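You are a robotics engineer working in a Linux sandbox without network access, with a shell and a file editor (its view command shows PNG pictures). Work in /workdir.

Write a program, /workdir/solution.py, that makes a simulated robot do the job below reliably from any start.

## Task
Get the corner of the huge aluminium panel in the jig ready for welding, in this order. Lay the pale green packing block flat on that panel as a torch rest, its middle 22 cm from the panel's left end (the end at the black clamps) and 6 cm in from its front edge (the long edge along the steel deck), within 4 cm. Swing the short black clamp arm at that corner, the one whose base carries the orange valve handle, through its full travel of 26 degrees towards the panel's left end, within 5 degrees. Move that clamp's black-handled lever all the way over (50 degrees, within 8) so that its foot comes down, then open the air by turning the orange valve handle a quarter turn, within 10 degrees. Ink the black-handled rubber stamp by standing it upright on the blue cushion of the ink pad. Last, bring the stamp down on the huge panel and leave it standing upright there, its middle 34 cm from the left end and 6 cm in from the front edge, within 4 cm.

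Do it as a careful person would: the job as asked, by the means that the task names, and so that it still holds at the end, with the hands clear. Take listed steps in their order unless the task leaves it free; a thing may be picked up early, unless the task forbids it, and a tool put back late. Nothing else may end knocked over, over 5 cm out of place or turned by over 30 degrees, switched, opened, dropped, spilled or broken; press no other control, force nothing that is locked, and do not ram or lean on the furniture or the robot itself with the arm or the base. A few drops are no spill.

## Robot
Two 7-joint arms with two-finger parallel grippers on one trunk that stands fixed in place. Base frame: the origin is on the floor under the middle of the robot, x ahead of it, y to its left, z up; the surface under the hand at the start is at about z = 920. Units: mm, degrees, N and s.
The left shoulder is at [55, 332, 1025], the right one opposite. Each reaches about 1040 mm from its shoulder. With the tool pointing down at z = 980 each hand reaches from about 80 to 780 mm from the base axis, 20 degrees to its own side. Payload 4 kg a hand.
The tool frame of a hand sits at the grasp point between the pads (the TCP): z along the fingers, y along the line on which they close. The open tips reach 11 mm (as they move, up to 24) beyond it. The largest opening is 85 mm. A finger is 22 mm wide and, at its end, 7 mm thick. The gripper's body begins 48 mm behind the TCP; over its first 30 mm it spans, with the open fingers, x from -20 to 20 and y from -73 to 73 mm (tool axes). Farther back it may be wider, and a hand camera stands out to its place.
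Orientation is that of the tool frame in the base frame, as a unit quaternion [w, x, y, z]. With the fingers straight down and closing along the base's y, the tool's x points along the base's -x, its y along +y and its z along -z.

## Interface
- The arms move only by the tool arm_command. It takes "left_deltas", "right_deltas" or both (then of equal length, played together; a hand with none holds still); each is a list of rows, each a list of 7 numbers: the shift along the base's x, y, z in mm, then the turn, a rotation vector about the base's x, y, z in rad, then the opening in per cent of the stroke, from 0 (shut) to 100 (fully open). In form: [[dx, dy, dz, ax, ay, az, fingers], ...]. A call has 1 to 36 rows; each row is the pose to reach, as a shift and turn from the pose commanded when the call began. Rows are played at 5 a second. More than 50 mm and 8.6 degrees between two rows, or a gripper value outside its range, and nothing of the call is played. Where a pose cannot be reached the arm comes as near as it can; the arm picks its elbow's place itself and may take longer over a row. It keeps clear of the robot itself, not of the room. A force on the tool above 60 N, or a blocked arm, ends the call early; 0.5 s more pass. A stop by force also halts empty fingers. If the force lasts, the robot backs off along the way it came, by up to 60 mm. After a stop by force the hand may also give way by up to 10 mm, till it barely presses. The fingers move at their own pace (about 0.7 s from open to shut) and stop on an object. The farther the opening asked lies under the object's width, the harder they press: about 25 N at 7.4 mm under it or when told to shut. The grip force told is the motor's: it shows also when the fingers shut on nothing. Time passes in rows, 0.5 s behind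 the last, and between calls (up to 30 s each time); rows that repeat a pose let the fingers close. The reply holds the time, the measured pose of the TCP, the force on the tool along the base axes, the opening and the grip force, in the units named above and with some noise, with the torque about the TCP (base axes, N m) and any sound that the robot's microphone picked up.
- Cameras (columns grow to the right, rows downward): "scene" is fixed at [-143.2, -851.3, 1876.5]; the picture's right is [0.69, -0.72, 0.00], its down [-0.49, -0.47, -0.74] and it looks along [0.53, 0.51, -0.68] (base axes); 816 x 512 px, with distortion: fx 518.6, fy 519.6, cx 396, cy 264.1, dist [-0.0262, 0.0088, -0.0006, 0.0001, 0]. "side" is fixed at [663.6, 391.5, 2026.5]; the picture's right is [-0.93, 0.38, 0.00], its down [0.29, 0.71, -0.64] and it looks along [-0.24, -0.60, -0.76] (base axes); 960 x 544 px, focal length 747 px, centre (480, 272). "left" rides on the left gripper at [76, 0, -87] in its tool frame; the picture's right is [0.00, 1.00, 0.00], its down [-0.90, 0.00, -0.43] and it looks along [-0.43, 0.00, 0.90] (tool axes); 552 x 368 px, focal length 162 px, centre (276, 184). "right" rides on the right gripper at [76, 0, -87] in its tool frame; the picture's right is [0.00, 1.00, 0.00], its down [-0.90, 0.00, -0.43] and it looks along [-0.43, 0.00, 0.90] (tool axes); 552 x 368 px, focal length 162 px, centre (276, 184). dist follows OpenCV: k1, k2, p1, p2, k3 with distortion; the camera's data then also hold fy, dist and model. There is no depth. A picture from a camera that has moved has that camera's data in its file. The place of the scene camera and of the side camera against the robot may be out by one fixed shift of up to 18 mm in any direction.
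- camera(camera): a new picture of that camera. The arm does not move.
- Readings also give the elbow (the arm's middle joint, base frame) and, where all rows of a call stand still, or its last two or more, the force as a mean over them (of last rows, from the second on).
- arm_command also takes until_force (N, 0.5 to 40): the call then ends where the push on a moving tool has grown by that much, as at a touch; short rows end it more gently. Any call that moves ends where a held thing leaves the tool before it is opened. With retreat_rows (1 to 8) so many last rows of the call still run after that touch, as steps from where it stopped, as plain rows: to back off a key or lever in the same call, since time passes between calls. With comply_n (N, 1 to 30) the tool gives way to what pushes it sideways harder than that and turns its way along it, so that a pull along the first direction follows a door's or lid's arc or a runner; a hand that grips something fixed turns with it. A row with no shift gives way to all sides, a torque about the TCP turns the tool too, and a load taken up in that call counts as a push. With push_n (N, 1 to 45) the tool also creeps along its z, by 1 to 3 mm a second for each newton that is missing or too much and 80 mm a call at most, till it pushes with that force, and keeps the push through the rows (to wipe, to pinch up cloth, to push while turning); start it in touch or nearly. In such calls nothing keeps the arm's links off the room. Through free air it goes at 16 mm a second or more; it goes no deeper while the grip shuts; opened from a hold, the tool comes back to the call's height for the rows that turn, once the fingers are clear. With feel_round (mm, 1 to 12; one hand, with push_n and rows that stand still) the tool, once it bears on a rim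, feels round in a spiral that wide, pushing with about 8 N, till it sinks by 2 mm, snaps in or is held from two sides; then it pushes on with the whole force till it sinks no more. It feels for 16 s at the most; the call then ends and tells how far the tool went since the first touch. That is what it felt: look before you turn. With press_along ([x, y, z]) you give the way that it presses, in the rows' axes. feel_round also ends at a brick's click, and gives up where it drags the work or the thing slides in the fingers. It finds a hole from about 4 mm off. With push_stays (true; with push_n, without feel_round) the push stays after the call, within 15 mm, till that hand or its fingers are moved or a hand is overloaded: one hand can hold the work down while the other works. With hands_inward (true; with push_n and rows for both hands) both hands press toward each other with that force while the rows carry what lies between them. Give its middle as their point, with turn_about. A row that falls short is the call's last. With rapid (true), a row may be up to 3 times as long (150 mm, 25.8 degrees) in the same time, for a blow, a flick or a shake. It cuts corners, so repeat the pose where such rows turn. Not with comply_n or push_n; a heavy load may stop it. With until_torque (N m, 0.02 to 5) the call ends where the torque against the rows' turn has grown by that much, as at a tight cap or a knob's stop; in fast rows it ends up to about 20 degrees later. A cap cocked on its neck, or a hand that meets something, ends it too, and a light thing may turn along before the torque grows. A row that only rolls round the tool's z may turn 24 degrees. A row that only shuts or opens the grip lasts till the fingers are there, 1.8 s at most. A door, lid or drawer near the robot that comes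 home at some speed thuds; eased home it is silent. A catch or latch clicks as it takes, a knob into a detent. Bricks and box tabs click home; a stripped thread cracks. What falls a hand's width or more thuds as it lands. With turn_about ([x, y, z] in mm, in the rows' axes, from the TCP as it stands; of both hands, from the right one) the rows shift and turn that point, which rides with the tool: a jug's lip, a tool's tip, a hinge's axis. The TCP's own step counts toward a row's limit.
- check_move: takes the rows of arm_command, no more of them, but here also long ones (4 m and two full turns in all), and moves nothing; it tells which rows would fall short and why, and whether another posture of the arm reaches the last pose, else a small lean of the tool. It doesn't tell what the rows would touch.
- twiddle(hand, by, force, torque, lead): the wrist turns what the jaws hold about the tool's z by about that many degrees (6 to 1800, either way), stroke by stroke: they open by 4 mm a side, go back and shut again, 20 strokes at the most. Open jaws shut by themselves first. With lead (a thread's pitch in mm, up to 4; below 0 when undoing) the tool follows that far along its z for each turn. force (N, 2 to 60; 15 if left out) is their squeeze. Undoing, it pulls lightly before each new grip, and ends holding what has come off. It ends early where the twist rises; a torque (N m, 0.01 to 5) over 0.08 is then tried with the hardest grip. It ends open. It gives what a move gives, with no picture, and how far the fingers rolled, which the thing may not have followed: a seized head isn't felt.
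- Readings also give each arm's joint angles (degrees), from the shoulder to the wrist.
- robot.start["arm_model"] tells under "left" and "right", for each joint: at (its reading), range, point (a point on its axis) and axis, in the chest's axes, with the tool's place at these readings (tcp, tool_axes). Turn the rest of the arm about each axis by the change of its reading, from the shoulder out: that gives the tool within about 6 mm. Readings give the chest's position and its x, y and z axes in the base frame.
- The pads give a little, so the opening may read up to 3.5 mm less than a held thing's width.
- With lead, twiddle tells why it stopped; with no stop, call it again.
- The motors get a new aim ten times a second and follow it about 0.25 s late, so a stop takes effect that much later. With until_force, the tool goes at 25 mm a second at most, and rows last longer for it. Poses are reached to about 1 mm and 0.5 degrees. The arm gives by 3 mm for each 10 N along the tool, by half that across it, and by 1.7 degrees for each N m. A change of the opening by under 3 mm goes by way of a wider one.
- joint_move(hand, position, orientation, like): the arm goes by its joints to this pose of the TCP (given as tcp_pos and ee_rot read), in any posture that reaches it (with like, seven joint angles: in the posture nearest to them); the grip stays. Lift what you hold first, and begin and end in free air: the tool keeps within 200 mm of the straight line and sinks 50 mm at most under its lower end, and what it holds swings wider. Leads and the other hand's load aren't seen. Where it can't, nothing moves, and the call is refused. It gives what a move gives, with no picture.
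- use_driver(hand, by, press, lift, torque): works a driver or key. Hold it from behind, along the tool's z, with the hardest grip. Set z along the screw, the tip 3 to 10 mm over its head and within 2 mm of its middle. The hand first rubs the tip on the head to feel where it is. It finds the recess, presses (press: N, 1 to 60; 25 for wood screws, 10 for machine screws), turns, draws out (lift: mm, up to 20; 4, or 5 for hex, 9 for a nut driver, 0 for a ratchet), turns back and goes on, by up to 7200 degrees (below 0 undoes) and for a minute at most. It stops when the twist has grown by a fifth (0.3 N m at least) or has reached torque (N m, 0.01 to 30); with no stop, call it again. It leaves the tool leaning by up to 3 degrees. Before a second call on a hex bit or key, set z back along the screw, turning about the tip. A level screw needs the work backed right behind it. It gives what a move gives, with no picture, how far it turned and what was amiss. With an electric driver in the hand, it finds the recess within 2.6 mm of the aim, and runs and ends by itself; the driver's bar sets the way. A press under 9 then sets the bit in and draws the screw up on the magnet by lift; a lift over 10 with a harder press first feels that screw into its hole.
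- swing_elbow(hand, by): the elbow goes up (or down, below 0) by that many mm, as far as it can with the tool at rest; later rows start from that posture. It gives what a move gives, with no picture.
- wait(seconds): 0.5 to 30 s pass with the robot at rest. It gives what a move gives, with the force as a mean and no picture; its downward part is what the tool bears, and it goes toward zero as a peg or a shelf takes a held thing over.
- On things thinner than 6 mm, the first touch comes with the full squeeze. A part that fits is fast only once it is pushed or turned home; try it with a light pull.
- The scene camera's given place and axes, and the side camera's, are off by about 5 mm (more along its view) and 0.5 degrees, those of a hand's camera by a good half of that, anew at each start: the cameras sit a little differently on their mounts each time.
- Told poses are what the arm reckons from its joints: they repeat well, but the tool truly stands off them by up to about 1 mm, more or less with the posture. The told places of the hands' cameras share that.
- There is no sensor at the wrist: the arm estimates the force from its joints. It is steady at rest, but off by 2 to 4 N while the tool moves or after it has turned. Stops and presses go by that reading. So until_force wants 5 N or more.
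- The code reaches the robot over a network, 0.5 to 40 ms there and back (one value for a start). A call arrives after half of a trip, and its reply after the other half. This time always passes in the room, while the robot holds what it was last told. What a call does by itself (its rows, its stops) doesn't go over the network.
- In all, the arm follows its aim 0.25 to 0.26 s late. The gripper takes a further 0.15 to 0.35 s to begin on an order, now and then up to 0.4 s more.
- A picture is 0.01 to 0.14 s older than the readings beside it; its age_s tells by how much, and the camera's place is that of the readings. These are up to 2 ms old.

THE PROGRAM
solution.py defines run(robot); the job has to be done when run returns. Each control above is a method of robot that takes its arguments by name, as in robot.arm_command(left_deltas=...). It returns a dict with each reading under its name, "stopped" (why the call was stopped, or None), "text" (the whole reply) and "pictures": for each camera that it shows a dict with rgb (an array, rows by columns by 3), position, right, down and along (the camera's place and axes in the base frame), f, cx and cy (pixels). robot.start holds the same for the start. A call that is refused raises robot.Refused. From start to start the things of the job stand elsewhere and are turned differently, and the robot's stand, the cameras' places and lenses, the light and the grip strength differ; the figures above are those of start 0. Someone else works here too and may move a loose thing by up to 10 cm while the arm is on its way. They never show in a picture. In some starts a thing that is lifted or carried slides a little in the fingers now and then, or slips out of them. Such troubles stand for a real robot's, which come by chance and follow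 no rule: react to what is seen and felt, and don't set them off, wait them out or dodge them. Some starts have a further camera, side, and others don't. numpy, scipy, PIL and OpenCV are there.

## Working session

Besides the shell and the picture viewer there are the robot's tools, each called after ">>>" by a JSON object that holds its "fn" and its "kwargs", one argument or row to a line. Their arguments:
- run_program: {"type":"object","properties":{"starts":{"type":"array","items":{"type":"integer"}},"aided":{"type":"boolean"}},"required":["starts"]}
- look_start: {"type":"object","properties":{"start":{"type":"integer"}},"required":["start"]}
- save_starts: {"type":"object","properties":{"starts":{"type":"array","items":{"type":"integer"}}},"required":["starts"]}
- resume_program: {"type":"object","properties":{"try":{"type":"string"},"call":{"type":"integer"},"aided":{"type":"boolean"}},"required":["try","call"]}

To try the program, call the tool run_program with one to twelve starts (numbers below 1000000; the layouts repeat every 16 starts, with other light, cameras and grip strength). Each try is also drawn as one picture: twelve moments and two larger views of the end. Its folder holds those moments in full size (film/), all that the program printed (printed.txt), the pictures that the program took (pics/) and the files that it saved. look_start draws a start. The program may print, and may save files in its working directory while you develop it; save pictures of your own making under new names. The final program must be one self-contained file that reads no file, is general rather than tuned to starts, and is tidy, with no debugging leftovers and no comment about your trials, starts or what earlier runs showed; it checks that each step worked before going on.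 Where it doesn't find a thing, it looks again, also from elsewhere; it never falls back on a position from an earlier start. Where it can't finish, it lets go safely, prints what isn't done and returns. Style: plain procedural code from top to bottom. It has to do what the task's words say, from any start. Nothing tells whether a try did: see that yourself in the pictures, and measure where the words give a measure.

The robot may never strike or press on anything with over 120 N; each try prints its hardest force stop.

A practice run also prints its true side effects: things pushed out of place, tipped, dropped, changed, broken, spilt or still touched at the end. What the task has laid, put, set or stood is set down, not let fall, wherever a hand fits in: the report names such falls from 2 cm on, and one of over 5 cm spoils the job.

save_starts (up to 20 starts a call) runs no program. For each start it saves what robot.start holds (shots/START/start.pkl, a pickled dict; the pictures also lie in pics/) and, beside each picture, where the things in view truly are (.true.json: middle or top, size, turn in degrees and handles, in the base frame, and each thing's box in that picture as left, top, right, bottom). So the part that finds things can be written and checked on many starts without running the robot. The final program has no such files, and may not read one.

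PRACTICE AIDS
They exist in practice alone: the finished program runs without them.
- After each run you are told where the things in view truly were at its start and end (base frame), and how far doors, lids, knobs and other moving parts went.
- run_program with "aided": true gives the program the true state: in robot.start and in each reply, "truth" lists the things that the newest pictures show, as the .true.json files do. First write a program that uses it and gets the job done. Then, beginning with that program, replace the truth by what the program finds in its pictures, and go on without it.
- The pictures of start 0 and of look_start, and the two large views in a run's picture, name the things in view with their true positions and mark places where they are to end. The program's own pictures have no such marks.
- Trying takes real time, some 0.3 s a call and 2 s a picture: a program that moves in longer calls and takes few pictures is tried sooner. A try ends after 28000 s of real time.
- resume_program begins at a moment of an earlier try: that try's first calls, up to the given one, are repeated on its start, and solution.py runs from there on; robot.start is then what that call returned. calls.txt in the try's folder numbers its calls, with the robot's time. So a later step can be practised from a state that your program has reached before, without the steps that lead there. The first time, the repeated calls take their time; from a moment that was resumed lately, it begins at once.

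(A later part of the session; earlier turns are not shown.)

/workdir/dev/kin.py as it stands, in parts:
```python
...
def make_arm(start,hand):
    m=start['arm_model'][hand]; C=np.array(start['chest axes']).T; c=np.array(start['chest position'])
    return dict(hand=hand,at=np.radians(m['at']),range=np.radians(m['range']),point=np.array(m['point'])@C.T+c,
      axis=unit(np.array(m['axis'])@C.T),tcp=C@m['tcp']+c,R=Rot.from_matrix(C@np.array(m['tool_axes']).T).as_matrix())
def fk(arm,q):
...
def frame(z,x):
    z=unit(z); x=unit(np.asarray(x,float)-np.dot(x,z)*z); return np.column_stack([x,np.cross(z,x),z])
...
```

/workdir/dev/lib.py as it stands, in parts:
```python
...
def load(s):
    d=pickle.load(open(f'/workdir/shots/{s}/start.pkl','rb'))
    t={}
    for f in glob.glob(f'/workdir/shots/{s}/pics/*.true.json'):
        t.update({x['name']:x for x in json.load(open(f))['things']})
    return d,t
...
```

View /workdir/dev/c.png

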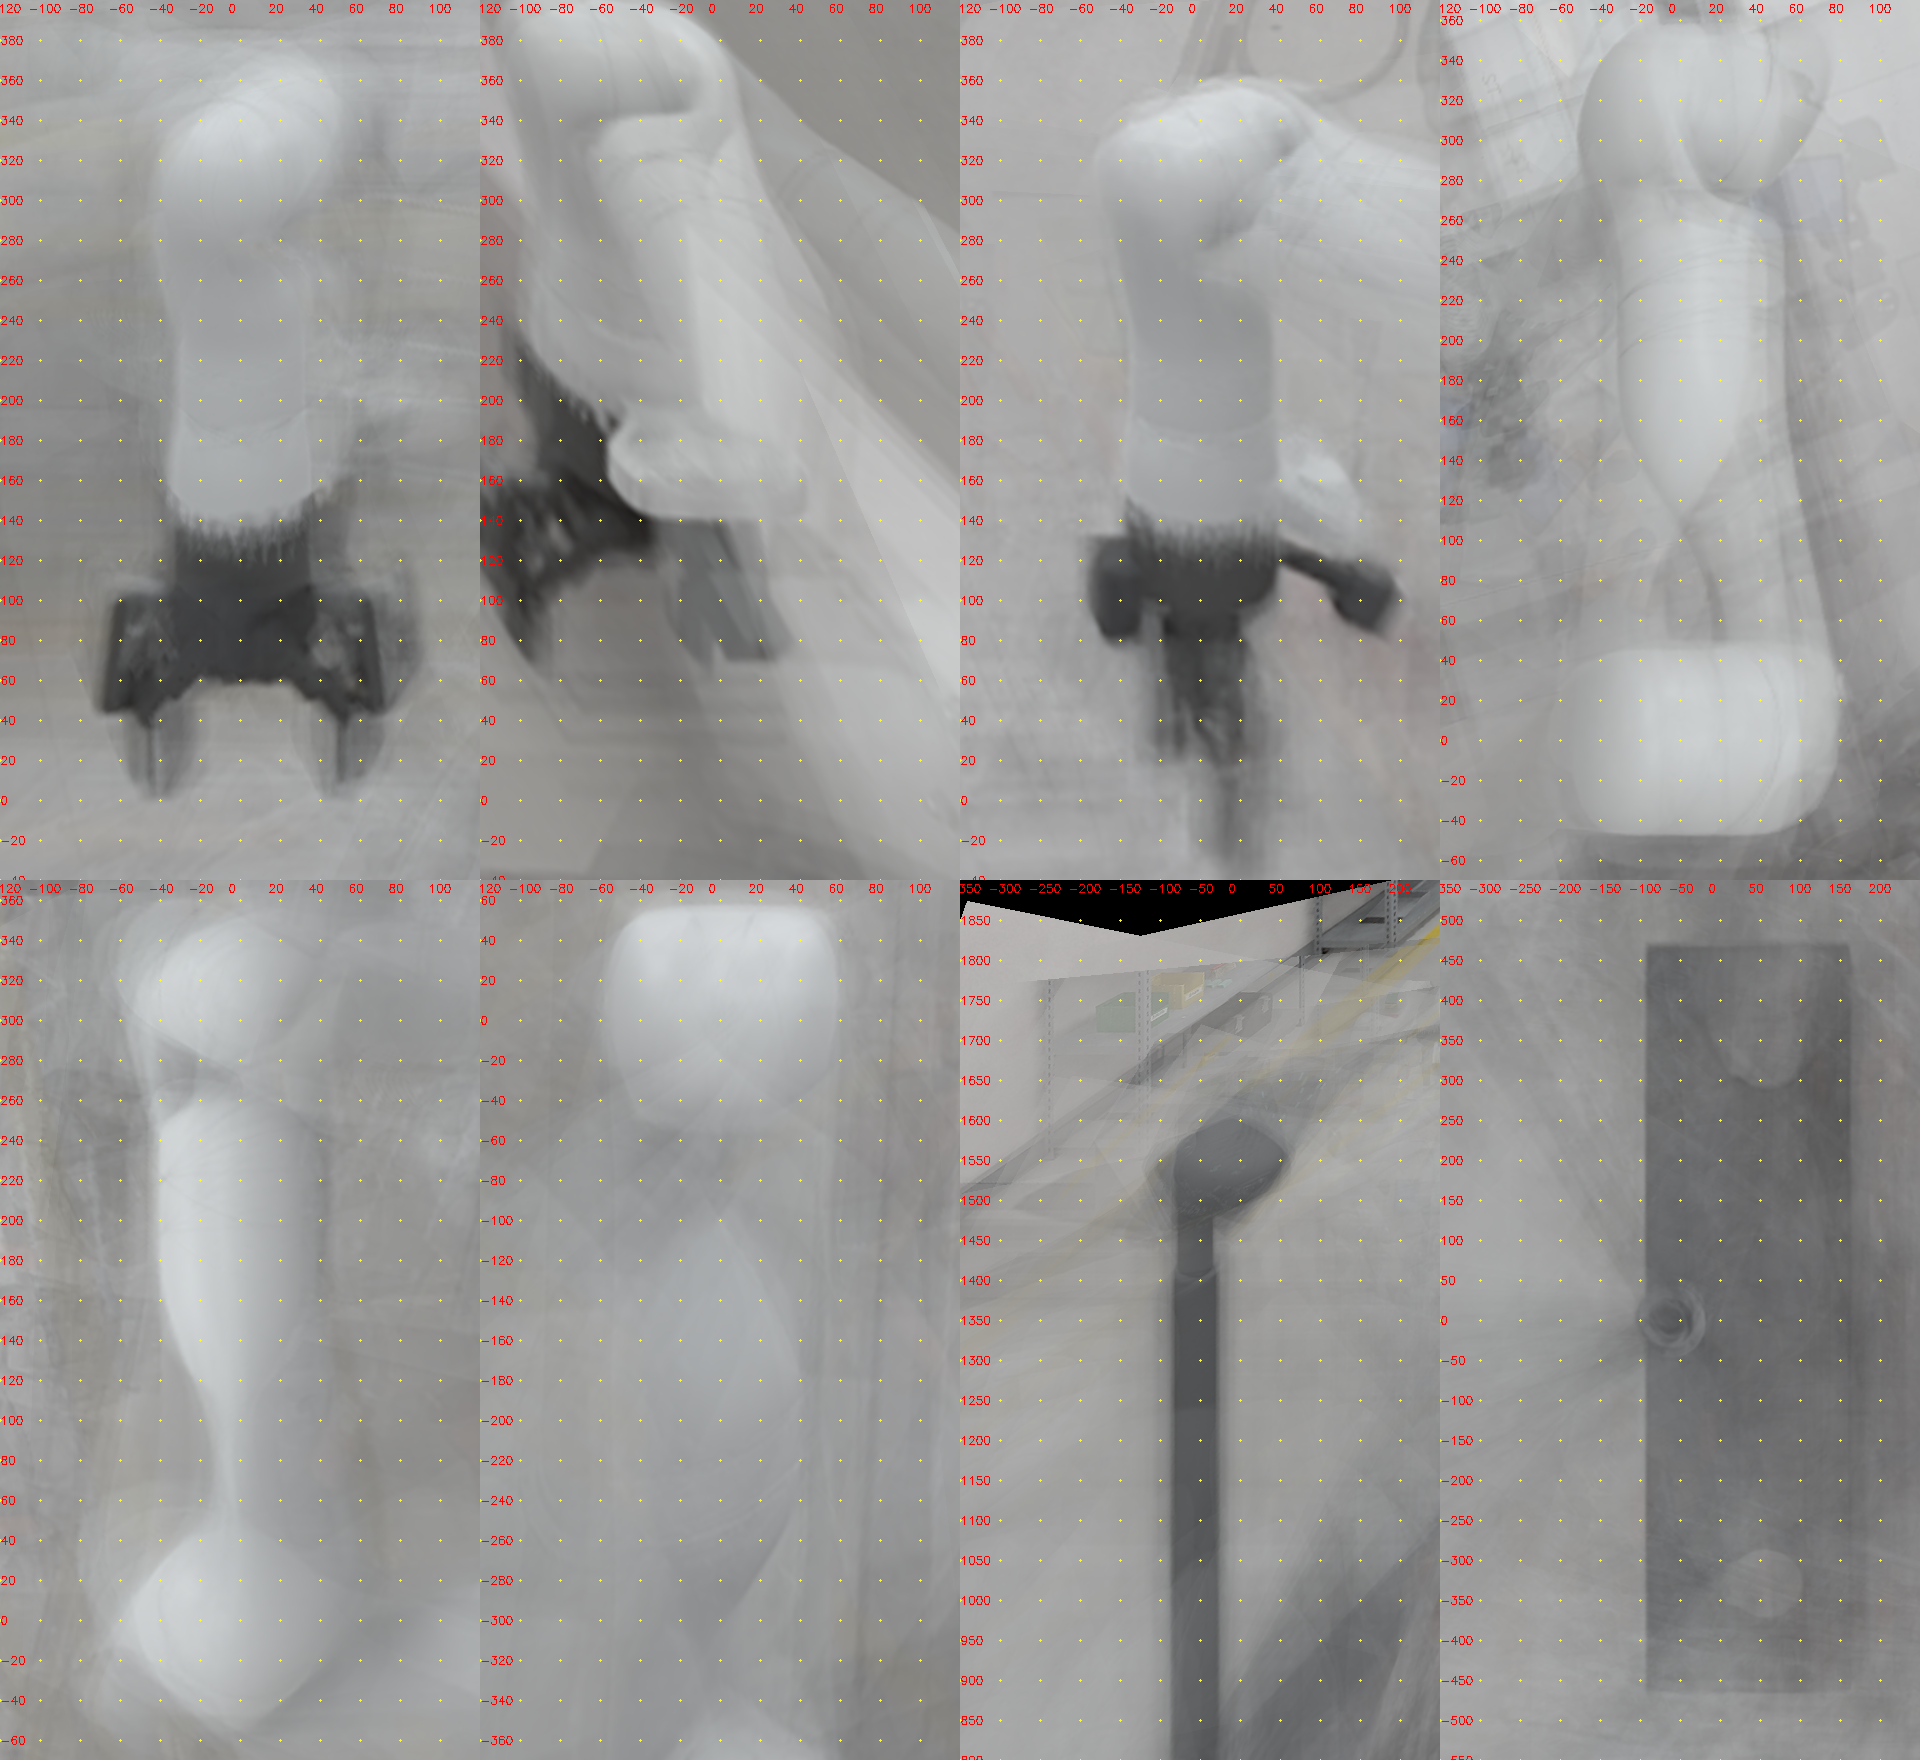

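```bash
cd /workdir && mkdir -p src && cat > src/a_head.py <<'E'
"""Gets the panel's corner ready for welding: block, clamp arm, lever, valve, ink, stamp.

The jig is located in the pictures, and one arm then does all the steps. Every motion is
planned against a simple model of the arm and the jig, and every step is checked by feel
and with the hand's camera. Lengths are in mm; poses are 4 x 4 matrices in the base frame.
"""
from itertools import product
from types import SimpleNamespace

import cv2
import numpy as np
from scipy.optimize import least_squares
from scipy.spatial.transform import Rotation

X, Y, Z = np.eye(3)

# The jig's own frame: origin on the floor under the short clamp's pillar, x towards the
# panel, y towards the long clamp. A bar is (one end, other end, width, height).
DECK_Z = 920                      # top of the deck and of the beam
STRIP_Z = 943                     # top of the panel along its front edge
PANEL_FRONT, PANEL_LEFT = 225, 0  # x of the panel's front edge, y of its left end
BLOCK_GOAL = (PANEL_FRONT + 60, PANEL_LEFT - 220, STRIP_Z)
STAMP_GOAL = (PANEL_FRONT + 60, PANEL_LEFT - 340, STRIP_Z)
SURFACE_BARS = [
    ((-3000, 0, 720), (3000, 0, 720), 6000, 400),       # the level of deck and beam
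    ((225, -1540, 903), (2300, -1540, 903), 2910, 80),  # the panel's raised parts
]
FIXED_BARS = [
    ((-45, -2000, 915), (-45, -695, 915), 390, 56),     # test pieces on the deck
    ((-405, -1250, 925), (-405, -570, 925), 120, 76),   # brush and pads on the deck
    ((0, -135, 920), (0, 305, 920), 200, 44),           # base plate
    ((0, -108, 970), (0, 270, 970), 178, 100),          # base
    ((-45, 0, 1100), (45, 0, 1100), 90, 190),           # short clamp's pillar
    ((-80, -80, 1100), (-10, -30, 1100), 36, 190),      # its hoses
    ((-90, 19, 1066), (-60, 19, 1066), 32, 112),        # valve body
    ((2, 122, 1110), (2, 330, 1110), 116, 200),         # long clamp's pillar and hoses
    ((9, 168, 1065), (9, 940, 1065), 86, 170),          # long clamp's arm
    ((9, 535, 1200), (9, 800, 1200), 130, 160),         # its cylinder
    ((45, 755, 1240), (45, 815, 1240), 28, 166),        # its lever
]
# The short clamp arm, in its own frame: x along the arm from the pillar.
ARM_HEADING, ARM_TRAVEL = -28.6, 26
ARM_PUSH_POINT = (262, -41, 1108)
ARM_BARS = [
    ((0, 0, 1132), (137, 0, 1132), 102, 204),           # cheeks
    ((120, 0, 1198), (200, 0, 1155), 86, 62),           # piston rod and links
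    ((130, 0, 1096), (284, 0, 1096), 84, 102),          # body and nose
    ((262, 0, 1138), (324, 0, 1072), 84, 38),           # tip of the nose
    ((-18, 0, 1265), (131, 0, 1217), 66, 78),           # air cylinder
    ((35, 45, 1220), (100, 45, 1220), 60, 150),         # its hoses
    ((244, 0, 1022), (320, 0, 1022), 76, 72),           # foot
]
# The lever, in its own frame: origin on its axle, axes as the arm's while it is up.
LEVER_PIVOT, LEVER_TRAVEL = (199.5, -35.8, 1163), 50
KNOB_NECK, KNOB_BALL = np.array([42, 0, 61]), np.array([59, 0, 103])
LEVER_BARS = [((5, 0, 5), KNOB_NECK, 14, 18), (KNOB_NECK, (64, 0, 115), 25, 25)]
# The valve handle, in its own frame: origin on its spindle, x along the handle.
VALVE_PIVOT, VALVE_TRAVEL = (-74, 19, 1112), 90
VALVE_BARS = [((0, 0, 0), (66, 0, 0), 19, 9)]

# Loose things, each in its own frame: origin in the middle of its underside, x along it.
THING_BARS = {
    "block": [((-36, 0, 8), (36, 0, 8), 40, 16)],
    "stamp": [((-31, 0, 11), (31, 0, 11), 28, 22), ((-14, 0, 48), (14, 0, 48), 28, 54)],
    "pad": [((-55, 0, 8), (55, 0, 8), 216, 16)],
}
STAMP_KNOB = 60                   # height of the middle of the stamp's knob
CUSHION_TOP = 14

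# The robot: its mast and head as bars, its hand as balls (x, y, z, radius) in the tool frame.
TRUNK_BARS = [((-87, 0, 1100), (-23, 0, 1100), 64, 800), ((-125, 0, 1545), (75, 0, 1545), 230, 170)]
HAND_BALLS = [(0, 0, z, 42) for z in (-110, -140, -175, -210, -245, -280)] + [
    (0, -22, -72, 26), (0, 22, -72, 26), (0, -48, -88, 23), (0, 48, -88, 23),
    (-42, 0, -95, 20), (-42, 0, -118, 20), (80, 0, -98, 28), (55, 0, -120, 18),
    (60, -28, -162, 28), (60, 28, -162, 28)]
FULL_GAP = 85.0
SAFE_FORCE = 25                   # ends a move that should meet nothing


# ---------------------------------------------------------------- geometry

def unit(v):
    return v / np.linalg.norm(v, axis=-1, keepdims=True)


def shift(v):
    pose = np.eye(4)
    pose[:3, 3] = v
    return pose


def turn(axis, degrees):
    pose = np.eye(4)
    pose[:3, :3] = cv2.Rodrigues(np.radians(degrees) * axis)[0]
    return pose


def apply(poses, points):
    """Points (n, 3) carried by one pose or by an array of poses."""
    return np.asarray(points) @ np.swapaxes(poses[..., :3, :3], -1, -2) + poses[..., None, :3, 3]


def place(pose, point):
    return pose[:3, :3] @ point + pose[:3, 3]


def heading(pose):
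    return np.degrees(np.arctan2(pose[1, 0], pose[0, 0]))


def wrap(angle, period=360):
    return (angle + period / 2) % period - period / 2


def difference(a, b):
    """Shift and rotation vector, in base axes, from the poses a to the poses b."""
    spin = b[..., :3, :3] @ np.swapaxes(a[..., :3, :3], -1, -2)
    vector = Rotation.from_matrix(spin.reshape(-1, 3, 3)).as_rotvec().reshape(spin.shape[:-1])
    return b[..., :3, 3] - a[..., :3, 3], vector


def apart(a, b):
    """Distance and angle in degrees between poses."""
    step, spin = difference(a, b)
    return np.linalg.norm(step, axis=-1), np.degrees(np.linalg.norm(spin, axis=-1))


def between(a, b, share):
    step, spin = difference(a, b)
    pose = shift(a[:3, 3] + share * step)
    pose[:3, :3] = cv2.Rodrigues(share * spin)[0] @ a[:3, :3]
    return pose


# ---------------------------------------------------------------- model of the room

def hinge_pose(cell, part, angle=None):
    """Frame of a moving part, that many degrees into its travel (default: as last seen)."""
    angle = cell.angles[part] if angle is None else angle
    if part == "arm":
        return cell.jig @ turn(Z, ARM_HEADING + angle)
    if part == "lever":
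        return hinge_pose(cell, "arm") @ shift(LEVER_PIVOT) @ turn(Y, angle)
    return cell.jig @ shift(VALVE_PIVOT) @ turn(Z, 90 + angle)


def boxes_of(pose, bars):
    """Bars as boxes: (middle, axes, half sizes)."""
    boxes = []
    for one_end, other_end, width, height in bars:
        a, b = apply(pose, [one_end, other_end])
        along = unit(b - a)
        across = unit(np.cross(Z, along) + 1e-9 * Y)
        axes = np.column_stack([along, across, np.cross(along, across)])
        boxes.append(((a + b) / 2, axes, np.array([np.linalg.norm(b - a), width, height]) / 2))
    return boxes


def obstacles(cell, without=(), **angles):
    """Boxes round all that the arm must miss, with moving parts at the given angles."""
    state = SimpleNamespace(jig=cell.jig, angles={**cell.angles, **angles})
    groups = {"surfaces": (cell.jig, SURFACE_BARS), "fixed": (cell.jig, FIXED_BARS),
              "arm": (hinge_pose(state, "arm"), ARM_BARS),
              "lever": (hinge_pose(state, "lever"), LEVER_BARS),
              "valve": (hinge_pose(state, "valve"), VALVE_BARS),
              "robot": (np.eye(4), TRUNK_BARS + idle_arm_bars(cell))}
    groups.update({name: (pose, THING_BARS[name]) for name, pose in cell.things.items()})
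    return [box for name, group in groups.items() if name not in without for box in boxes_of(*group)]


def idle_arm_bars(cell):
    hand = "left" if cell.hand == "right" else "right"
    tool, points, _ = forward(cell.arms[hand], joints(cell, hand)[None])
    shoulder, elbow, wrist = points[0, [1, 3, 5]]
    return [(shoulder, elbow, 150, 150), (elbow, wrist, 150, 150),
            (place(tool[0], -370 * Z), place(tool[0], 30 * Z), 200, 200)]


def clearance(balls, boxes):
    """Least distance of balls (..., n, 4) from boxes with slightly rounded edges."""
    flat = np.ascontiguousarray(balls.reshape(-1, 4).T, dtype=np.float32)
    least = np.full(flat.shape[1], np.inf, np.float32)
    for middle, axes, half in boxes:
        rounding = min(10.0, float(half.min()))
        out = np.abs(np.float32(axes.T) @ flat[:3] - np.float32(middle @ axes)[:, None])
        out = np.maximum(out - np.float32(half - rounding)[:, None], 0)
        least = np.minimum(least, np.sqrt((out * out).sum(0)) - rounding)
    return (least - flat[3]).reshape(balls.shape[:-1]).min(-1)


# ---------------------------------------------------------------- model of the arm

def read_arm(start, hand):
    model = start["arm_model"][hand]
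    chest = shift(start["chest position"])
    chest[:3, :3] = np.transpose(start["chest axes"])
    tool = shift(model["tcp"])
    tool[:3, :3] = Rotation.from_matrix(np.transpose(model["tool_axes"])).as_matrix()
    low, high = np.radians(model["range"]).T
    return SimpleNamespace(at=np.radians(model["at"]), low=low, high=high, tool=chest @ tool,
                           points=apply(chest, model["point"]),
                           axes=unit(np.array(model["axis"]) @ chest[:3, :3].T))


def forward(arm, q):
    """Tool poses, joint points and joint axes for the postures q (n, 7)."""
    pose = np.tile(np.eye(4), (len(q), 1, 1))
    points, axes = np.zeros((2, len(q), 7, 3))
    for j, (point, axis) in enumerate(zip(arm.points, arm.axes)):
        points[:, j] = pose[:, :3, :3] @ point + pose[:, :3, 3]
        axes[:, j] = pose[:, :3, :3] @ axis
        twist = np.zeros((4, 4))
        twist[:3] = np.column_stack([np.cross(np.eye(3), axis), np.cross(point, axis)])
        angle = (q[:, j] - arm.at[j])[:, None, None]
        pose = pose @ (np.eye(4) + np.sin(angle) * twist + (1 - np.cos(angle)) * (twist @ twist))
    return pose @ arm.tool, points, axes


def inverse(arm, targets, q, rounds):
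    """Postures near q for the target poses, and which of them got there."""
    for _ in range(rounds):
        tool, points, axes = forward(arm, q)
        step, spin = difference(tool, targets)
        error = np.hstack([step / 300, spin])
        jacobian = np.concatenate([np.cross(axes, tool[:, None, :3, 3] - points) / 300, axes], 2)
        square = np.swapaxes(jacobian, 1, 2) @ jacobian + 2e-4 * np.eye(6)
        change = (jacobian @ np.linalg.solve(square, error[..., None]))[..., 0]
        q = q + change / np.maximum(1, np.abs(change).max(1, keepdims=True) / 0.6)
    return q, np.linalg.norm(error, axis=1) < 0.004


def tip_reach(gap):
    """How far the fingertips stand beyond the TCP at this opening."""
    return 24.4 - 13.4 * (max(gap - 10, 0) / 75) ** 2.2


def carried_balls(poses, balls):
    balls = np.array(balls, float)
    middles = apply(poses, balls[:, :3])
    return np.concatenate([middles, np.broadcast_to(balls[:, 3:], middles.shape[:-1] + (1,))], -1)


def hand_balls(poses, gap):
    """The hand without its fingertips."""
    reach = tip_reach(gap)
    links = [(0, side * (gap / 2 + out), reach - back, radius) for side in (-1, 1)
             for out, back, radius in ((9, 46, 15), (17, 62, 20))]
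    return carried_balls(poses, HAND_BALLS + links)


def tip_balls(poses, gap):
    return carried_balls(poses, [(x, side * (gap / 2 + 4), tip_reach(gap) - back, 7)
                                 for x, side, back in product((-5, 5), (-1, 1), (5, 18, 31))])


def arm_room(arm, q, boxes):
    """Clearance of the arm's links, and the degrees that its joints have left."""
    tool, points, axes = forward(arm, q)
    shoulder, elbow, wrist = points[:, 1], points[:, 3], points[:, 5]
    links = [(shoulder + s * (elbow - shoulder), 54) for s in (0.3, 0.45, 0.6, 0.73, 0.86)]
    links += [(elbow + s * (wrist - elbow), 47) for s in (0.45, 0.58, 0.71, 0.84)]
    links += [(elbow + s * (wrist - elbow) + out * axes[:, 3], 50)
              for s, out in ((0, -15), (0, 35), (0.15, 25), (0.3, 15))]
    links += [(wrist + out * axes[:, 5], 45) for out in (-20, 20)]
    balls = np.stack([np.column_stack([p, np.full(len(q), radius)]) for p, radius in links], 1)
    column = np.stack([points[:, 0], shoulder, points[:, 2]], 1)
    hand = apply(tool, [(0, 0, 0), (30, 0, -110)])
    own = np.linalg.norm(column[:, :, None] - hand[:, None], axis=-1).min((1, 2)) - 150
    left = np.degrees(np.minimum(q - arm.low, arm.high - q)) / (2, 1, 2, 1.5, 2, 1, 2)
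    return np.minimum(clearance(balls, boxes) - 4, own), left.min(1)


E
cat > src/b_move.py <<'E'
# ---------------------------------------------------------------- planning

def grips(rolls, pitches, tip_gap=None):
    """Tool poses that come down a frame's z onto its origin, rolled about z and pitched about
    the closing line. With tip_gap the fingertips' lowest edge is at the origin, else the pads."""
    poses = []
    for roll, pitch in product(rolls, pitches):
        contact = 6 * Z
        if tip_gap is not None:
            contact = tip_reach(tip_gap) * Z - 11 * np.sign(pitch) * X
        poses.append(turn(Z, roll) @ turn(Y, 180 + pitch) @ shift(-contact))
    return np.array(poses)


def lean(poses):
    """Degrees by which tool poses lean from pointing straight down."""
    return np.degrees(np.arccos(np.clip(-poses[..., 2, 2], -1, 1)))


def tightness(room, least, plenty):
    """Cost of having only so much room: none with plenty, endless below the least."""
    return np.where(room < least, np.inf, 100 * np.clip((plenty - room) / (plenty - least), 0, 1) ** 2)


def choose_path(cell, paths, costs, stages, from_here=False):
    """Picks the best of the tool paths (n, k, 4, 4) that the arm can follow from end to end.

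    stages gives, for each of the k poses, the opening, the boxes that arm and hand must miss
    and those that the fingertips must miss. Returns the path's index and its first posture,
    or None. With from_here only paths count that begin about where the hand is now.
    """
    arm, now = cell.arms[cell.hand], joints(cell)
    wrist = place(np.linalg.inv(arm.tool), arm.points[5])
    span = np.linalg.norm(arm.points[[3, 5]] - arm.points[[1, 3]], axis=1).sum()
    usable = np.linalg.norm(apply(paths, [wrist]) - arm.points[1], axis=-1).max((1, 2)) < span + 5
    if from_here:
        distance, angle = apart(tool_pose(cell), paths[:, 0])
        usable &= (distance < 25) & (angle < 7)
    order = np.flatnonzero(usable)
    room = np.full(len(paths), np.inf)
    for k, (gap, boxes, tip_boxes) in enumerate(stages):
        if len(order):
            room[order] = np.min([room[order], clearance(hand_balls(paths[order, k], gap), boxes),
                                  clearance(tip_balls(paths[order, k], gap), tip_boxes) + 3], 0)
            order = order[room[order] > 2]
    costs = costs + tightness(room, 2 if from_here else 5, 25)
    order = order[np.argsort(costs[order])]
    best, best_cost = None, np.inf
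    for first in range(0, len(order), 40):
        if costs[order[first]] + 10 >= best_cost:
            break
        index = np.repeat(order[first:first + 40], 1 if from_here else 16)
        q = np.tile(now, (len(index), 1))
        if not from_here:
            q = cell.random.uniform((-3, -0.9, -3, 0.6, -3, -1.6, -3), (3, 0.9, 3, 1.9, 3, 1.6, 3), q.shape)
            q[::16] = now
            q = wrap(inverse(arm, paths[index, 0], q, 16)[0], 2 * np.pi)
        begin, extra = q, np.zeros(len(q))
        for k, (_, boxes, _) in enumerate(stages):
            before = q
            q, reached = inverse(arm, paths[index, k], q, 4)
            links, joints_left = arm_room(arm, q, boxes)
            slack = 3 if from_here else 0
            extra = np.maximum(extra, tightness(links + slack, 5, 40) + tightness(joints_left + slack, 4, 16))
            keep = reached & (np.abs(q - before).max(1) < 0.7) & (costs[index] + extra < best_cost)
            index, q, begin, extra = index[keep], q[keep], begin[keep], extra[keep]
            if not len(index):
                break
        if len(index):
            total = costs[index] + extra + 5 * np.abs(begin - now).max(1) + 2 * np.abs(begin - now).sum(1)
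            if total.min() < best_cost:
                best, best_cost = (index[total.argmin()], begin[total.argmin()]), total.min()
    return best


def joint_line(a, b):
    return np.linspace(a, b, int(np.abs(b - a) @ (700, 800, 500, 600, 250, 330, 100) / 20) + 2)


def joint_route(cell, goal):
    """Postures that lead from the present one to the goal through free air, or None."""
    arm, boxes, gap = cell.arms[cell.hand], obstacles(cell), finger_gap(cell)

    def room(q):
        tool = forward(arm, q)[0]
        hand = np.concatenate([hand_balls(tool, gap), tip_balls(tool, gap)], 1)
        return np.minimum(clearance(hand, boxes), arm_room(arm, q, boxes)[0])

    ends = np.array([joints(cell), goal])
    at_ends = room(ends) - 3

    def free(a, b, margin):
        line = joint_line(a, b)
        for q in (line[::6], line):
            from_ends = np.abs(q[:, None] - ends).max(2)
            if np.any(room(q) < np.minimum(margin, (at_ends + 30 * from_ends).min(1))):
                return False
        return True

    for margin in (35, 20, 10):
        if free(*ends, margin):
            return list(ends)
        routes = [[ends[0]]], [[ends[1]]]
        for attempt in range(400):
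            spread = 0.25 + attempt / 400
            via = ends[0] + cell.random.uniform() * (ends[1] - ends[0]) + cell.random.normal(0, spread, 7)
            via = np.clip(via, arm.low + 0.15, arm.high - 0.15)
            if room(via[None])[0] < margin + 10:
                continue
            halves = []
            for known in routes:
                nearest = min(known, key=lambda route: np.linalg.norm(route[-1] - via))
                for route in [known[0]] + [nearest] * (len(nearest) > 1):
                    if free(route[-1], via, margin):
                        known.append(route + [via])
                        halves.append(route)
                        break
            if len(halves) == 2:
                return halves[0] + [via] + halves[1][::-1]
    return None


# ---------------------------------------------------------------- moving

def joints(cell, hand=None):
    return np.radians(cell.readings[f"{hand or cell.hand}_joint angles"])


def finger_gap(cell):
    return cell.readings[f"{cell.hand}_finger_gap"]


def tool_force(cell):
    return np.array(cell.readings[f"{cell.hand}_wrist_force"])


def tool_pose(cell):
    pose = shift(cell.readings[f"{cell.hand}_tcp_pos"])
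    pose[:3, :3] = Rotation.from_quat(np.roll(cell.readings[f"{cell.hand}_ee_rot"], -1)).as_matrix()
    return pose


def play(cell, poses, gap, **options):
    """Plays tool poses as rows. Returns why the robot stopped early, or None."""
    for first in range(0, len(poses), 36):
        step, spin = difference(tool_pose(cell), np.array(poses[first:first + 36]))
        rows = np.column_stack([step, spin, np.full(len(step), 100 * gap / FULL_GAP)])
        cell.readings.update(cell.robot.arm_command(**{f"{cell.hand}_deltas": rows.tolist()}, **options))
        if cell.readings["stopped"]:
            break
    return cell.readings["stopped"]


def glide(cell, path, gap, speed=100, **options):
    """Moves the tool through the poses of path at about that many mm a second, easing in and out."""
    path = np.array([tool_pose(cell), *path])
    distance, angle = apart(path[:-1], path[1:])
    marks = np.concatenate([[0], np.cumsum(np.maximum(distance, 4 * angle) + 1e-6)])
    shares = np.linspace(0, 1, int(marks[-1] / speed * 5) + 3)[1:]
    shares -= 0.4 * np.sin(2 * np.pi * shares) / (2 * np.pi)
    spots = np.minimum(np.interp(shares * marks[-1], marks, np.arange(len(path))), len(path) - 1.000001)
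    return play(cell, [between(path[int(s)], path[int(s) + 1], s % 1) for s in spots], gap, **options)


def set_fingers(cell, gap):
    play(cell, [tool_pose(cell)] * 5, gap)


def travel(cell, goal):
    """Takes the empty hand to the posture goal by its joints. Tells whether it got there."""
    arm, route = cell.arms[cell.hand], joint_route(cell, goal)
    if route is None:
        return False
    for a, b in zip(route, route[1:]):
        pieces = int(np.max(np.abs(b - a) / (0.8, 0.5, 0.8, 0.5, 0.9, 0.7, 2.0))) + 1
        for q in np.linspace(a, b, pieces + 1)[1:]:
            pose = forward(arm, q[None])[0][0]
            quaternion = np.roll(Rotation.from_matrix(pose[:3, :3]).as_quat(), 1)
            try:
                cell.readings.update(cell.robot.joint_move(
                    hand=cell.hand, position=pose[:3, 3].tolist(), orientation=quaternion.tolist(),
                    like=np.degrees(q).tolist()))
            except cell.robot.Refused:
                return False
            if cell.readings["stopped"] or np.abs(joints(cell) - q).max() > 0.6:
                return False
    return True


E
cat > dev/spy.py <<'E'


# ---- development wrapper
import time as _time, pickle as _pickle
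class Spy:
    def __init__(s, robot):
        s.r=robot; s.start=robot.start; s.Refused=robot.Refused; s.truth={}; s.n=0; s.note(robot.start); s.t=_time.process_time()
    def note(s,r):
        for x in r.get('truth',[]): s.truth[x['name']+(' top' if 'top' in x else '')]=x
    def __getattr__(s,name):
        f=getattr(s.r,name)
        def g(**kw):
            cpu=_time.process_time()-s.t; s.n+=1
            try: r=f(**kw)
            except s.Refused as e:
                print('   #',s.n,name,'REFUSED',e); raise
            s.note(r); h=kw.get('hand') or ('left' if 'left_deltas' in kw else 'right')
            o={k:v for k,v in kw.items() if k not in('left_deltas','right_deltas','position','orientation','like','hand')}
            rows=kw.get(h+'_deltas')
            if name=='camera': print('   #',s.n,'camera',kw['camera'],'cpu %.1f'%cpu)
            elif name=='check_move': print('   #',s.n,'check',r['text'])
            else:
                ex=[l for l in r['text'].split('\n') if not l.startswith(('left_','right_','chest','clock','right joints','left joints','stops so'))]
                print('   #',s.n,name[:5],len(rows) if rows else 'dq%.0f'%np.abs(np.array(kw['like'])-r[h+'_joint angles']).max() if 'like' in kw else '',o or '','t',r['clock'],'p',r.get(h+'_tcp_pos'),'F',r.get(h+'_wrist_force'),'T',r.get(h+'_ft_torque'),'gap',r.get(h+'_finger_gap'),r.get(h+'_gripper_force'),'q',[int(v) for v in r.get(h+'_joint angles',[])],'cpu %.1f'%cpu if cpu>0.5 else '',*ex)
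            s.t=_time.process_time()
            return r
        return g
_run=run
def run(robot):
    global SPY
    SPY=Spy(robot)
    _run(SPY)
E
cat > dev/aided.py <<'E'
def truth_pose(cell,name):
    cell.robot.camera(camera=cell.hand)
    t=cell.robot.truth
    if name=='pad':
        x=t['ink pad top']; return shift(np.array(x['top'])-14*Z)@turn(Z,x['yaw'])
    x=t[{'block':'packing block','stamp':'rubber stamp'}[name]]; print(x)
    return shift([*x['centre'][:2],x['foot_top_z'][0]])@turn(Z,x['yaw'])
def truth_angle(cell,part):
    cell.robot.camera(camera=cell.hand)
    t=cell.robot.truth
    print('angles',[t[k]['now'] for k in('front short clamp arm','front short clamp lever','orange air valve lever')])
    return {'arm':t['front short clamp arm']['now']+26,'lever':t['front short clamp lever']['now'],'valve':t['orange air valve lever']['now']}[part]

def transfer_paths(cell,name,goal,spins):
    rest=cell.things[name]
    if name=='block':
        hold=shift(1.5*Z)@grips((0,180),range(-60,61,10),40); width,opening=40,66
        body=[(x,0,8,24) for x in(-20,0,20)]
    else:
        hold=shift(STAMP_KNOB*Z)@grips(range(0,360,15),(-60,-45,-30,-15,0,15,30,45,60),None); width,opening=28,60
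        body=[(-18,0,11,19),(18,0,11,19)]
    boxes=obstacles(cell,(name,)); tip=obstacles(cell,(name,'surfaces')); tall=obstacles(cell,(name,'surfaces','pad'))
    low=max(rest[2,3],goal[2,3],DECK_Z+16)+14
    carries=[];cc=[]
    for spin,(swerve,rise) in product(spins,[(0,0),(-70,0),(70,0),(-130,0),(130,0),(0,60)]):
        end=goal@turn(Z,spin)
        a=shift((low+rise-rest[2,3])*Z)@rest; b=shift((low+rise-end[2,3])*Z)@end
        side=unit(np.cross(Z,b[:3,3]-a[:3,3])+1e-6*X)
        way=[shift(swerve*np.sin(np.pi*s)*side)@between(a,b,s) for s in np.linspace(0,1,11)]
        if rise: way[-1]=shift(-rise*Z)@way[-1]; way[-2]=shift(-rise*Z)@way[-2]; way[-3]=shift(-rise/2*Z)@way[-3]
        c=np.array([rest,*way,end]); carries.append(c)
        cc.append(0.1*apart(rest,end)[1]+0.08*abs(swerve)+0.6*rise+tightness(clearance(carried_balls(c[2:-2],body),tall).min(),5,25))
    carries=np.array(carries); cc=np.array(cc); ok=np.isfinite(cc); carries=carries[ok]; cc=cc[ok]
    held=(carries[:,None]@hold[None,:,None]).reshape(-1,13,4,4)
    costs=(cc[:,None]+0.8*lean(hold)).ravel()
    def off(p): return shift(25*Z)@p@shift(-45*Z)
    paths=np.concatenate([off(held[:,:1]),held,off(held[:,-1:])],1)
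    stages=[(opening,boxes,tip)]*2+[(width,boxes,tip)]*11+[(width+16,boxes,tip)]*2
    return paths,costs,stages

def transfer(cell,name,goal,spins):
    cell.things[name]=truth_pose(cell,name)
    paths,costs,stages=transfer_paths(cell,name,goal,spins)
    i,q=choose_path(cell,paths,costs,stages); print('plan',name,i,costs[i],lean(paths[i,0]),np.degrees(q).round())
    assert travel(cell,q)
    cell.things[name]=truth_pose(cell,name)
    paths,costs,stages=transfer_paths(cell,name,goal,spins)
    ch=choose_path(cell,paths,costs,stages,True)
    if ch is None: print('moved'); return transfer(cell,name,goal,spins)
    p=paths[ch[0]]
    glide(cell,[p[0],between(p[0],p[1],0.4)],stages[0][0]); truth_pose(cell,name)
    glide(cell,[p[1]],stages[0][0],until_force=12)
    set_fingers(cell,0); truth_pose(cell,name)
    glide(cell,[p[2]],0,50); truth_pose(cell,name)
    s=glide(cell,p[3:-2],0); truth_pose(cell,name)
    if s or finger_gap(cell)<8:
        set_fingers(cell,60); glide(cell,[shift(70*Z)@tool_pose(cell)],60); return transfer(cell,name,goal,spins)
    glide(cell,[shift(-6*Z)@p[-2]],0,12,until_force=6); truth_pose(cell,name)
    set_fingers(cell,stages[-1][0])
    glide(cell,[p[-1]],stages[-1][0],70)
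    cell.things[name]=truth_pose(cell,name)

def hinge_paths(cell,part):
    if part=='arm':
        hold=shift(ARM_PUSH_POINT)@turn(X,90)@grips(range(0,360,15),range(-60,61,10),0); opening=width=0; travel_=26; over=2
        costs=0.3*lean(turn(X,-90)@hold)
    elif part=='lever':
        hold=shift(KNOB_BALL)@turn(Y,22)@grips(range(0,360,15),range(-90,91,15)); opening,width=50,24; travel_=50; over=4
        costs=np.zeros(len(hold))
    else:
        hold=shift(45*X)@grips((0,180),range(-90,91,10))@shift(-6*Z); opening,width=42,19; travel_=90; over=4
        costs=0.1*lean(hold)
    angles=np.linspace(cell.angles[part],travel_+over,9)
    held=np.array([hinge_pose(cell,part,a) for a in angles])[None]@hold[:,None]
    back=shift(-55*Z)
    paths=np.concatenate([held[:,:1]@back,held,held[:,-1:]@back],1)
    an=np.minimum([angles[0],*angles,angles[-1]],travel_+over); gaps=[opening]*2+[width]*7+[opening]*2
    return paths,costs,[(g,obstacles(cell,**{part:a}),obstacles(cell,(part,),**{part:a})) for g,a in zip(gaps,an)]

def hinge(cell,part):
    paths,costs,stages=hinge_paths(cell,part)
    i,q=choose_path(cell,paths,costs,stages); p=paths[i]; print('plan',part,i,costs[i],p[0,:3,:3].round(2),np.degrees(q).round())
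    assert travel(cell,q)
    op=stages[0][0]
    set_fingers(cell,op); truth_angle(cell,part)
    glide(cell,[p[1]],op,until_force=12); truth_angle(cell,part)
    set_fingers(cell,0)
    for k in range(2,10):
        s=glide(cell,[p[k]],0,25,until_force=20); cell.angles[part]=truth_angle(cell,part)
        if s and k>7: break
    set_fingers(cell,op)
    glide(cell,[tool_pose(cell)@shift(-55*Z)],op,60); cell.angles[part]=truth_angle(cell,part); cell.robot.camera(camera='scene')

def make_cell(robot,t):
    cell=SimpleNamespace(robot=robot,readings=dict(robot.start),random=np.random.default_rng(0),things={},angles=dict(arm=0,lever=0,valve=0),
        arms={h:read_arm(robot.start,h) for h in('left','right')})
    cell.jig=shift(t['front short clamp arm']['pivot'][:2]+[0])@turn(Z,t['large aluminium panel']['yaw']+90)
    cell.hand='right' if place(cell.jig,[0,-400,0])[1]<0 else 'left'
    return cell

def run(robot):
    cell=make_cell(robot,robot.truth)
    for n in('block','stamp','pad'): cell.things[n]=truth_pose(cell,n)
    transfer(cell,'block',cell.jig@shift(BLOCK_GOAL),range(0,360,20))
    for part in('arm','lever','valve'): hinge(cell,part)
    transfer(cell,'stamp',truth_pose(cell,'pad')@shift(14*Z),(0,180))
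    transfer(cell,'stamp',cell.jig@shift(STAMP_GOAL),range(0,360,45))
E
cat > dev/off1.py <<'E'
import sys,time; sys.path.insert(0,'/workdir/dev')
from lib import load
exec(open('src/a_head.py').read()+open('src/b_move.py').read()+open('dev/aided.py').read())
for s in map(int,sys.argv[1:]):
    d,t=load(s); cell=make_cell(SimpleNamespace(start=d),t)
    for n,k in(('block','packing block'),('stamp','rubber stamp')): cell.things[n]=shift([*t[k]['centre'][:2],920])@turn(Z,t[k]['yaw'])
    x=t['ink pad']; cell.things['pad']=shift([*x['top'][:2],920])@turn(Z,x['yaw']) if 'top' in x else shift([*x['centre'][:2],920])@turn(Z,x['yaw'])@shift(-36*Y)
    print('==',s)
    def do(lbl,f):
        t0=time.time(); paths,costs,stages=f(); t1=time.time(); ch=choose_path(cell,paths,costs,stages); t2=time.time()
        if ch is None: print(lbl,'NONE',len(paths),round(t2-t0,1)); return
        i,q=ch; r=joint_route(cell,q); t3=time.time(); arm=cell.arms[cell.hand]; q0=q; q=q[None]; rm=[]
        for p,(g,b,tb) in zip(paths[i],stages):
            q,ok=inverse(arm,p[None],q,5); rm.append([*np.ravel(arm_room(arm,q,b)),clearance(hand_balls(p,g),b),clearance(tip_balls(p,g),tb)])
        cell.readings[cell.hand+'_joint angles']=np.degrees(q[0]); cell.readings[cell.hand+'_finger_gap']=g
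        print(lbl,len(paths),'cost %.0f lean %.0f'%(costs[i],lean(paths[i,0])),paths[i,0,:3,2].round(2),'route',r and len(r),'room',np.min(rm,0).round(),np.degrees(q0).round(),'t %.1f %.1f %.1f'%(t1-t0,t2-t1,t3-t2))
    do('block',lambda:transfer_paths(cell,'block',cell.jig@shift(BLOCK_GOAL),range(0,360,20))); cell.things['block']=cell.jig@shift(BLOCK_GOAL)
    for part,a in(('arm',26),('lever',50),('valve',90)):
        do(part,lambda:hinge_paths(cell,part)); cell.angles[part]=a
    do('ink',lambda:transfer_paths(cell,'stamp',cell.things['pad']@shift(14*Z),(0,180))); cell.things['stamp']=cell.things['pad']@shift(14*Z)
    do('stamp',lambda:transfer_paths(cell,'stamp',cell.jig@shift(STAMP_GOAL),range(0,360,45)))
E
python3 dev/off1.py 0 2 7 1
```

```text
== 0
block 1508 cost 54 lean 50 [ 0.72  0.25 -0.64] route 2 room [113.  11.  26.  21.] [ 38. -27. 117. 123. -30.  57. 119.] t 0.4 0.4 0.0
arm 312 cost 0 lean 90 [ 0.48  0.88 -0.  ] route 3 room [77. 16. 30. 64.] [105. -63. 118.  84. -42.  67.  84.] t 0.2 0.5 0.1
lever NONE 312 0.2
valve NONE 38 0.2
ink 2592 cost 3 lean 0 [-0. -0. -1.] route 3 room [132.  16.  73.  40.] [113. -32. 116.  80.  28.  86.  61.] t 0.1 0.9 0.0
stamp 10368 cost 13 lean 15 [ 0.23  0.13 -0.97] route 2 room [122.  15.  74.  42.] [ 98. -48. 117.  50.  28.  94.  66.] t 0.2 0.9 0.0
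== 2
block 1586 cost 41 lean 30 [-0.41 -0.28 -0.87] route 2 room [87. 16. 20. 24.] [-54.  11. -33. 112.  30.  80.  44.] t 0.5 0.5 0.0
arm 312 cost 0 lean 90 [0.48 0.88 0.  ] route 4 room [58. 17. 30. 64.] [-68.  44. -27.  98. -63.  90. -75.] t 0.2 0.5 0.2
lever 312 cost 0 lean 90 [0.05 1.   0.  ] route 2 room [96. 12.  6. 22.] [ -44.   47.  -36.   59.  -62.  101. -103.] t 0.2 0.3 0.0
valve NONE 38 0.2
ink 2592 cost 8 lean 0 [ 0.  0. -1.] route 3 room [126.  16.  73.  40.] [ -42.   17.   -5.   85.    2.   79. -142.] t 0.1 1.5 0.1
stamp 10368 cost 1 lean 0 [ 0.  0. -1.] route 2 room [74. 15. 75. 43.] [-65.  24. -19.  73.   8.  84. -50.] t 0.3 2.2 0.0
== 7
block 2028 cost 31 lean 30 [ 0.18  0.47 -0.87] route 2 room [120.  21.  22.  23.] [-82.  30.   1.  81. -14.  96. -26.] t 0.5 0.8 0.0
arm 312 cost 0 lean 90 [0.48 0.88 0.  ] route 3 room [99. 19. 30. 65.] [-60.  39. -20. 105. -70.  90. -84.] t 0.2 0.5 0.1
lever 312 cost 0 lean 90 [0.05 1.   0.  ] route 2 room [122.  14.   6.  22.] [-39.  43. -30.  65. -68.  98. -99.] t 0.2 0.3 0.0
valve NONE 38 0.2
ink 2592 cost 8 lean 0 [ 0.  0. -1.] route 3 room [157.  18.  73.  40.] [-34.   7. -11.  98.   1.  76. -97.] t 0.1 0.9 0.1
stamp 10368 cost 3 lean 0 [ 0. -0. -1.] route 2 room [98. 19. 75. 43.] [ -50.   21.    8.   75.   -3.   83. -125.] t 0.2 1.6 0.0
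== 1
block NONE 1690 0.6
arm NONE 312 0.4
lever 312 cost 0 lean 46 [-0.35  0.63 -0.69] route 2 room [73. 18.  6. 20.] [ -30.   -6.    1.   81.   47.   99. -100.] t 0.2 0.5 0.0
valve NONE 38 0.2
ink NONE 2592 0.8
stamp NONE 10368 1.2
```

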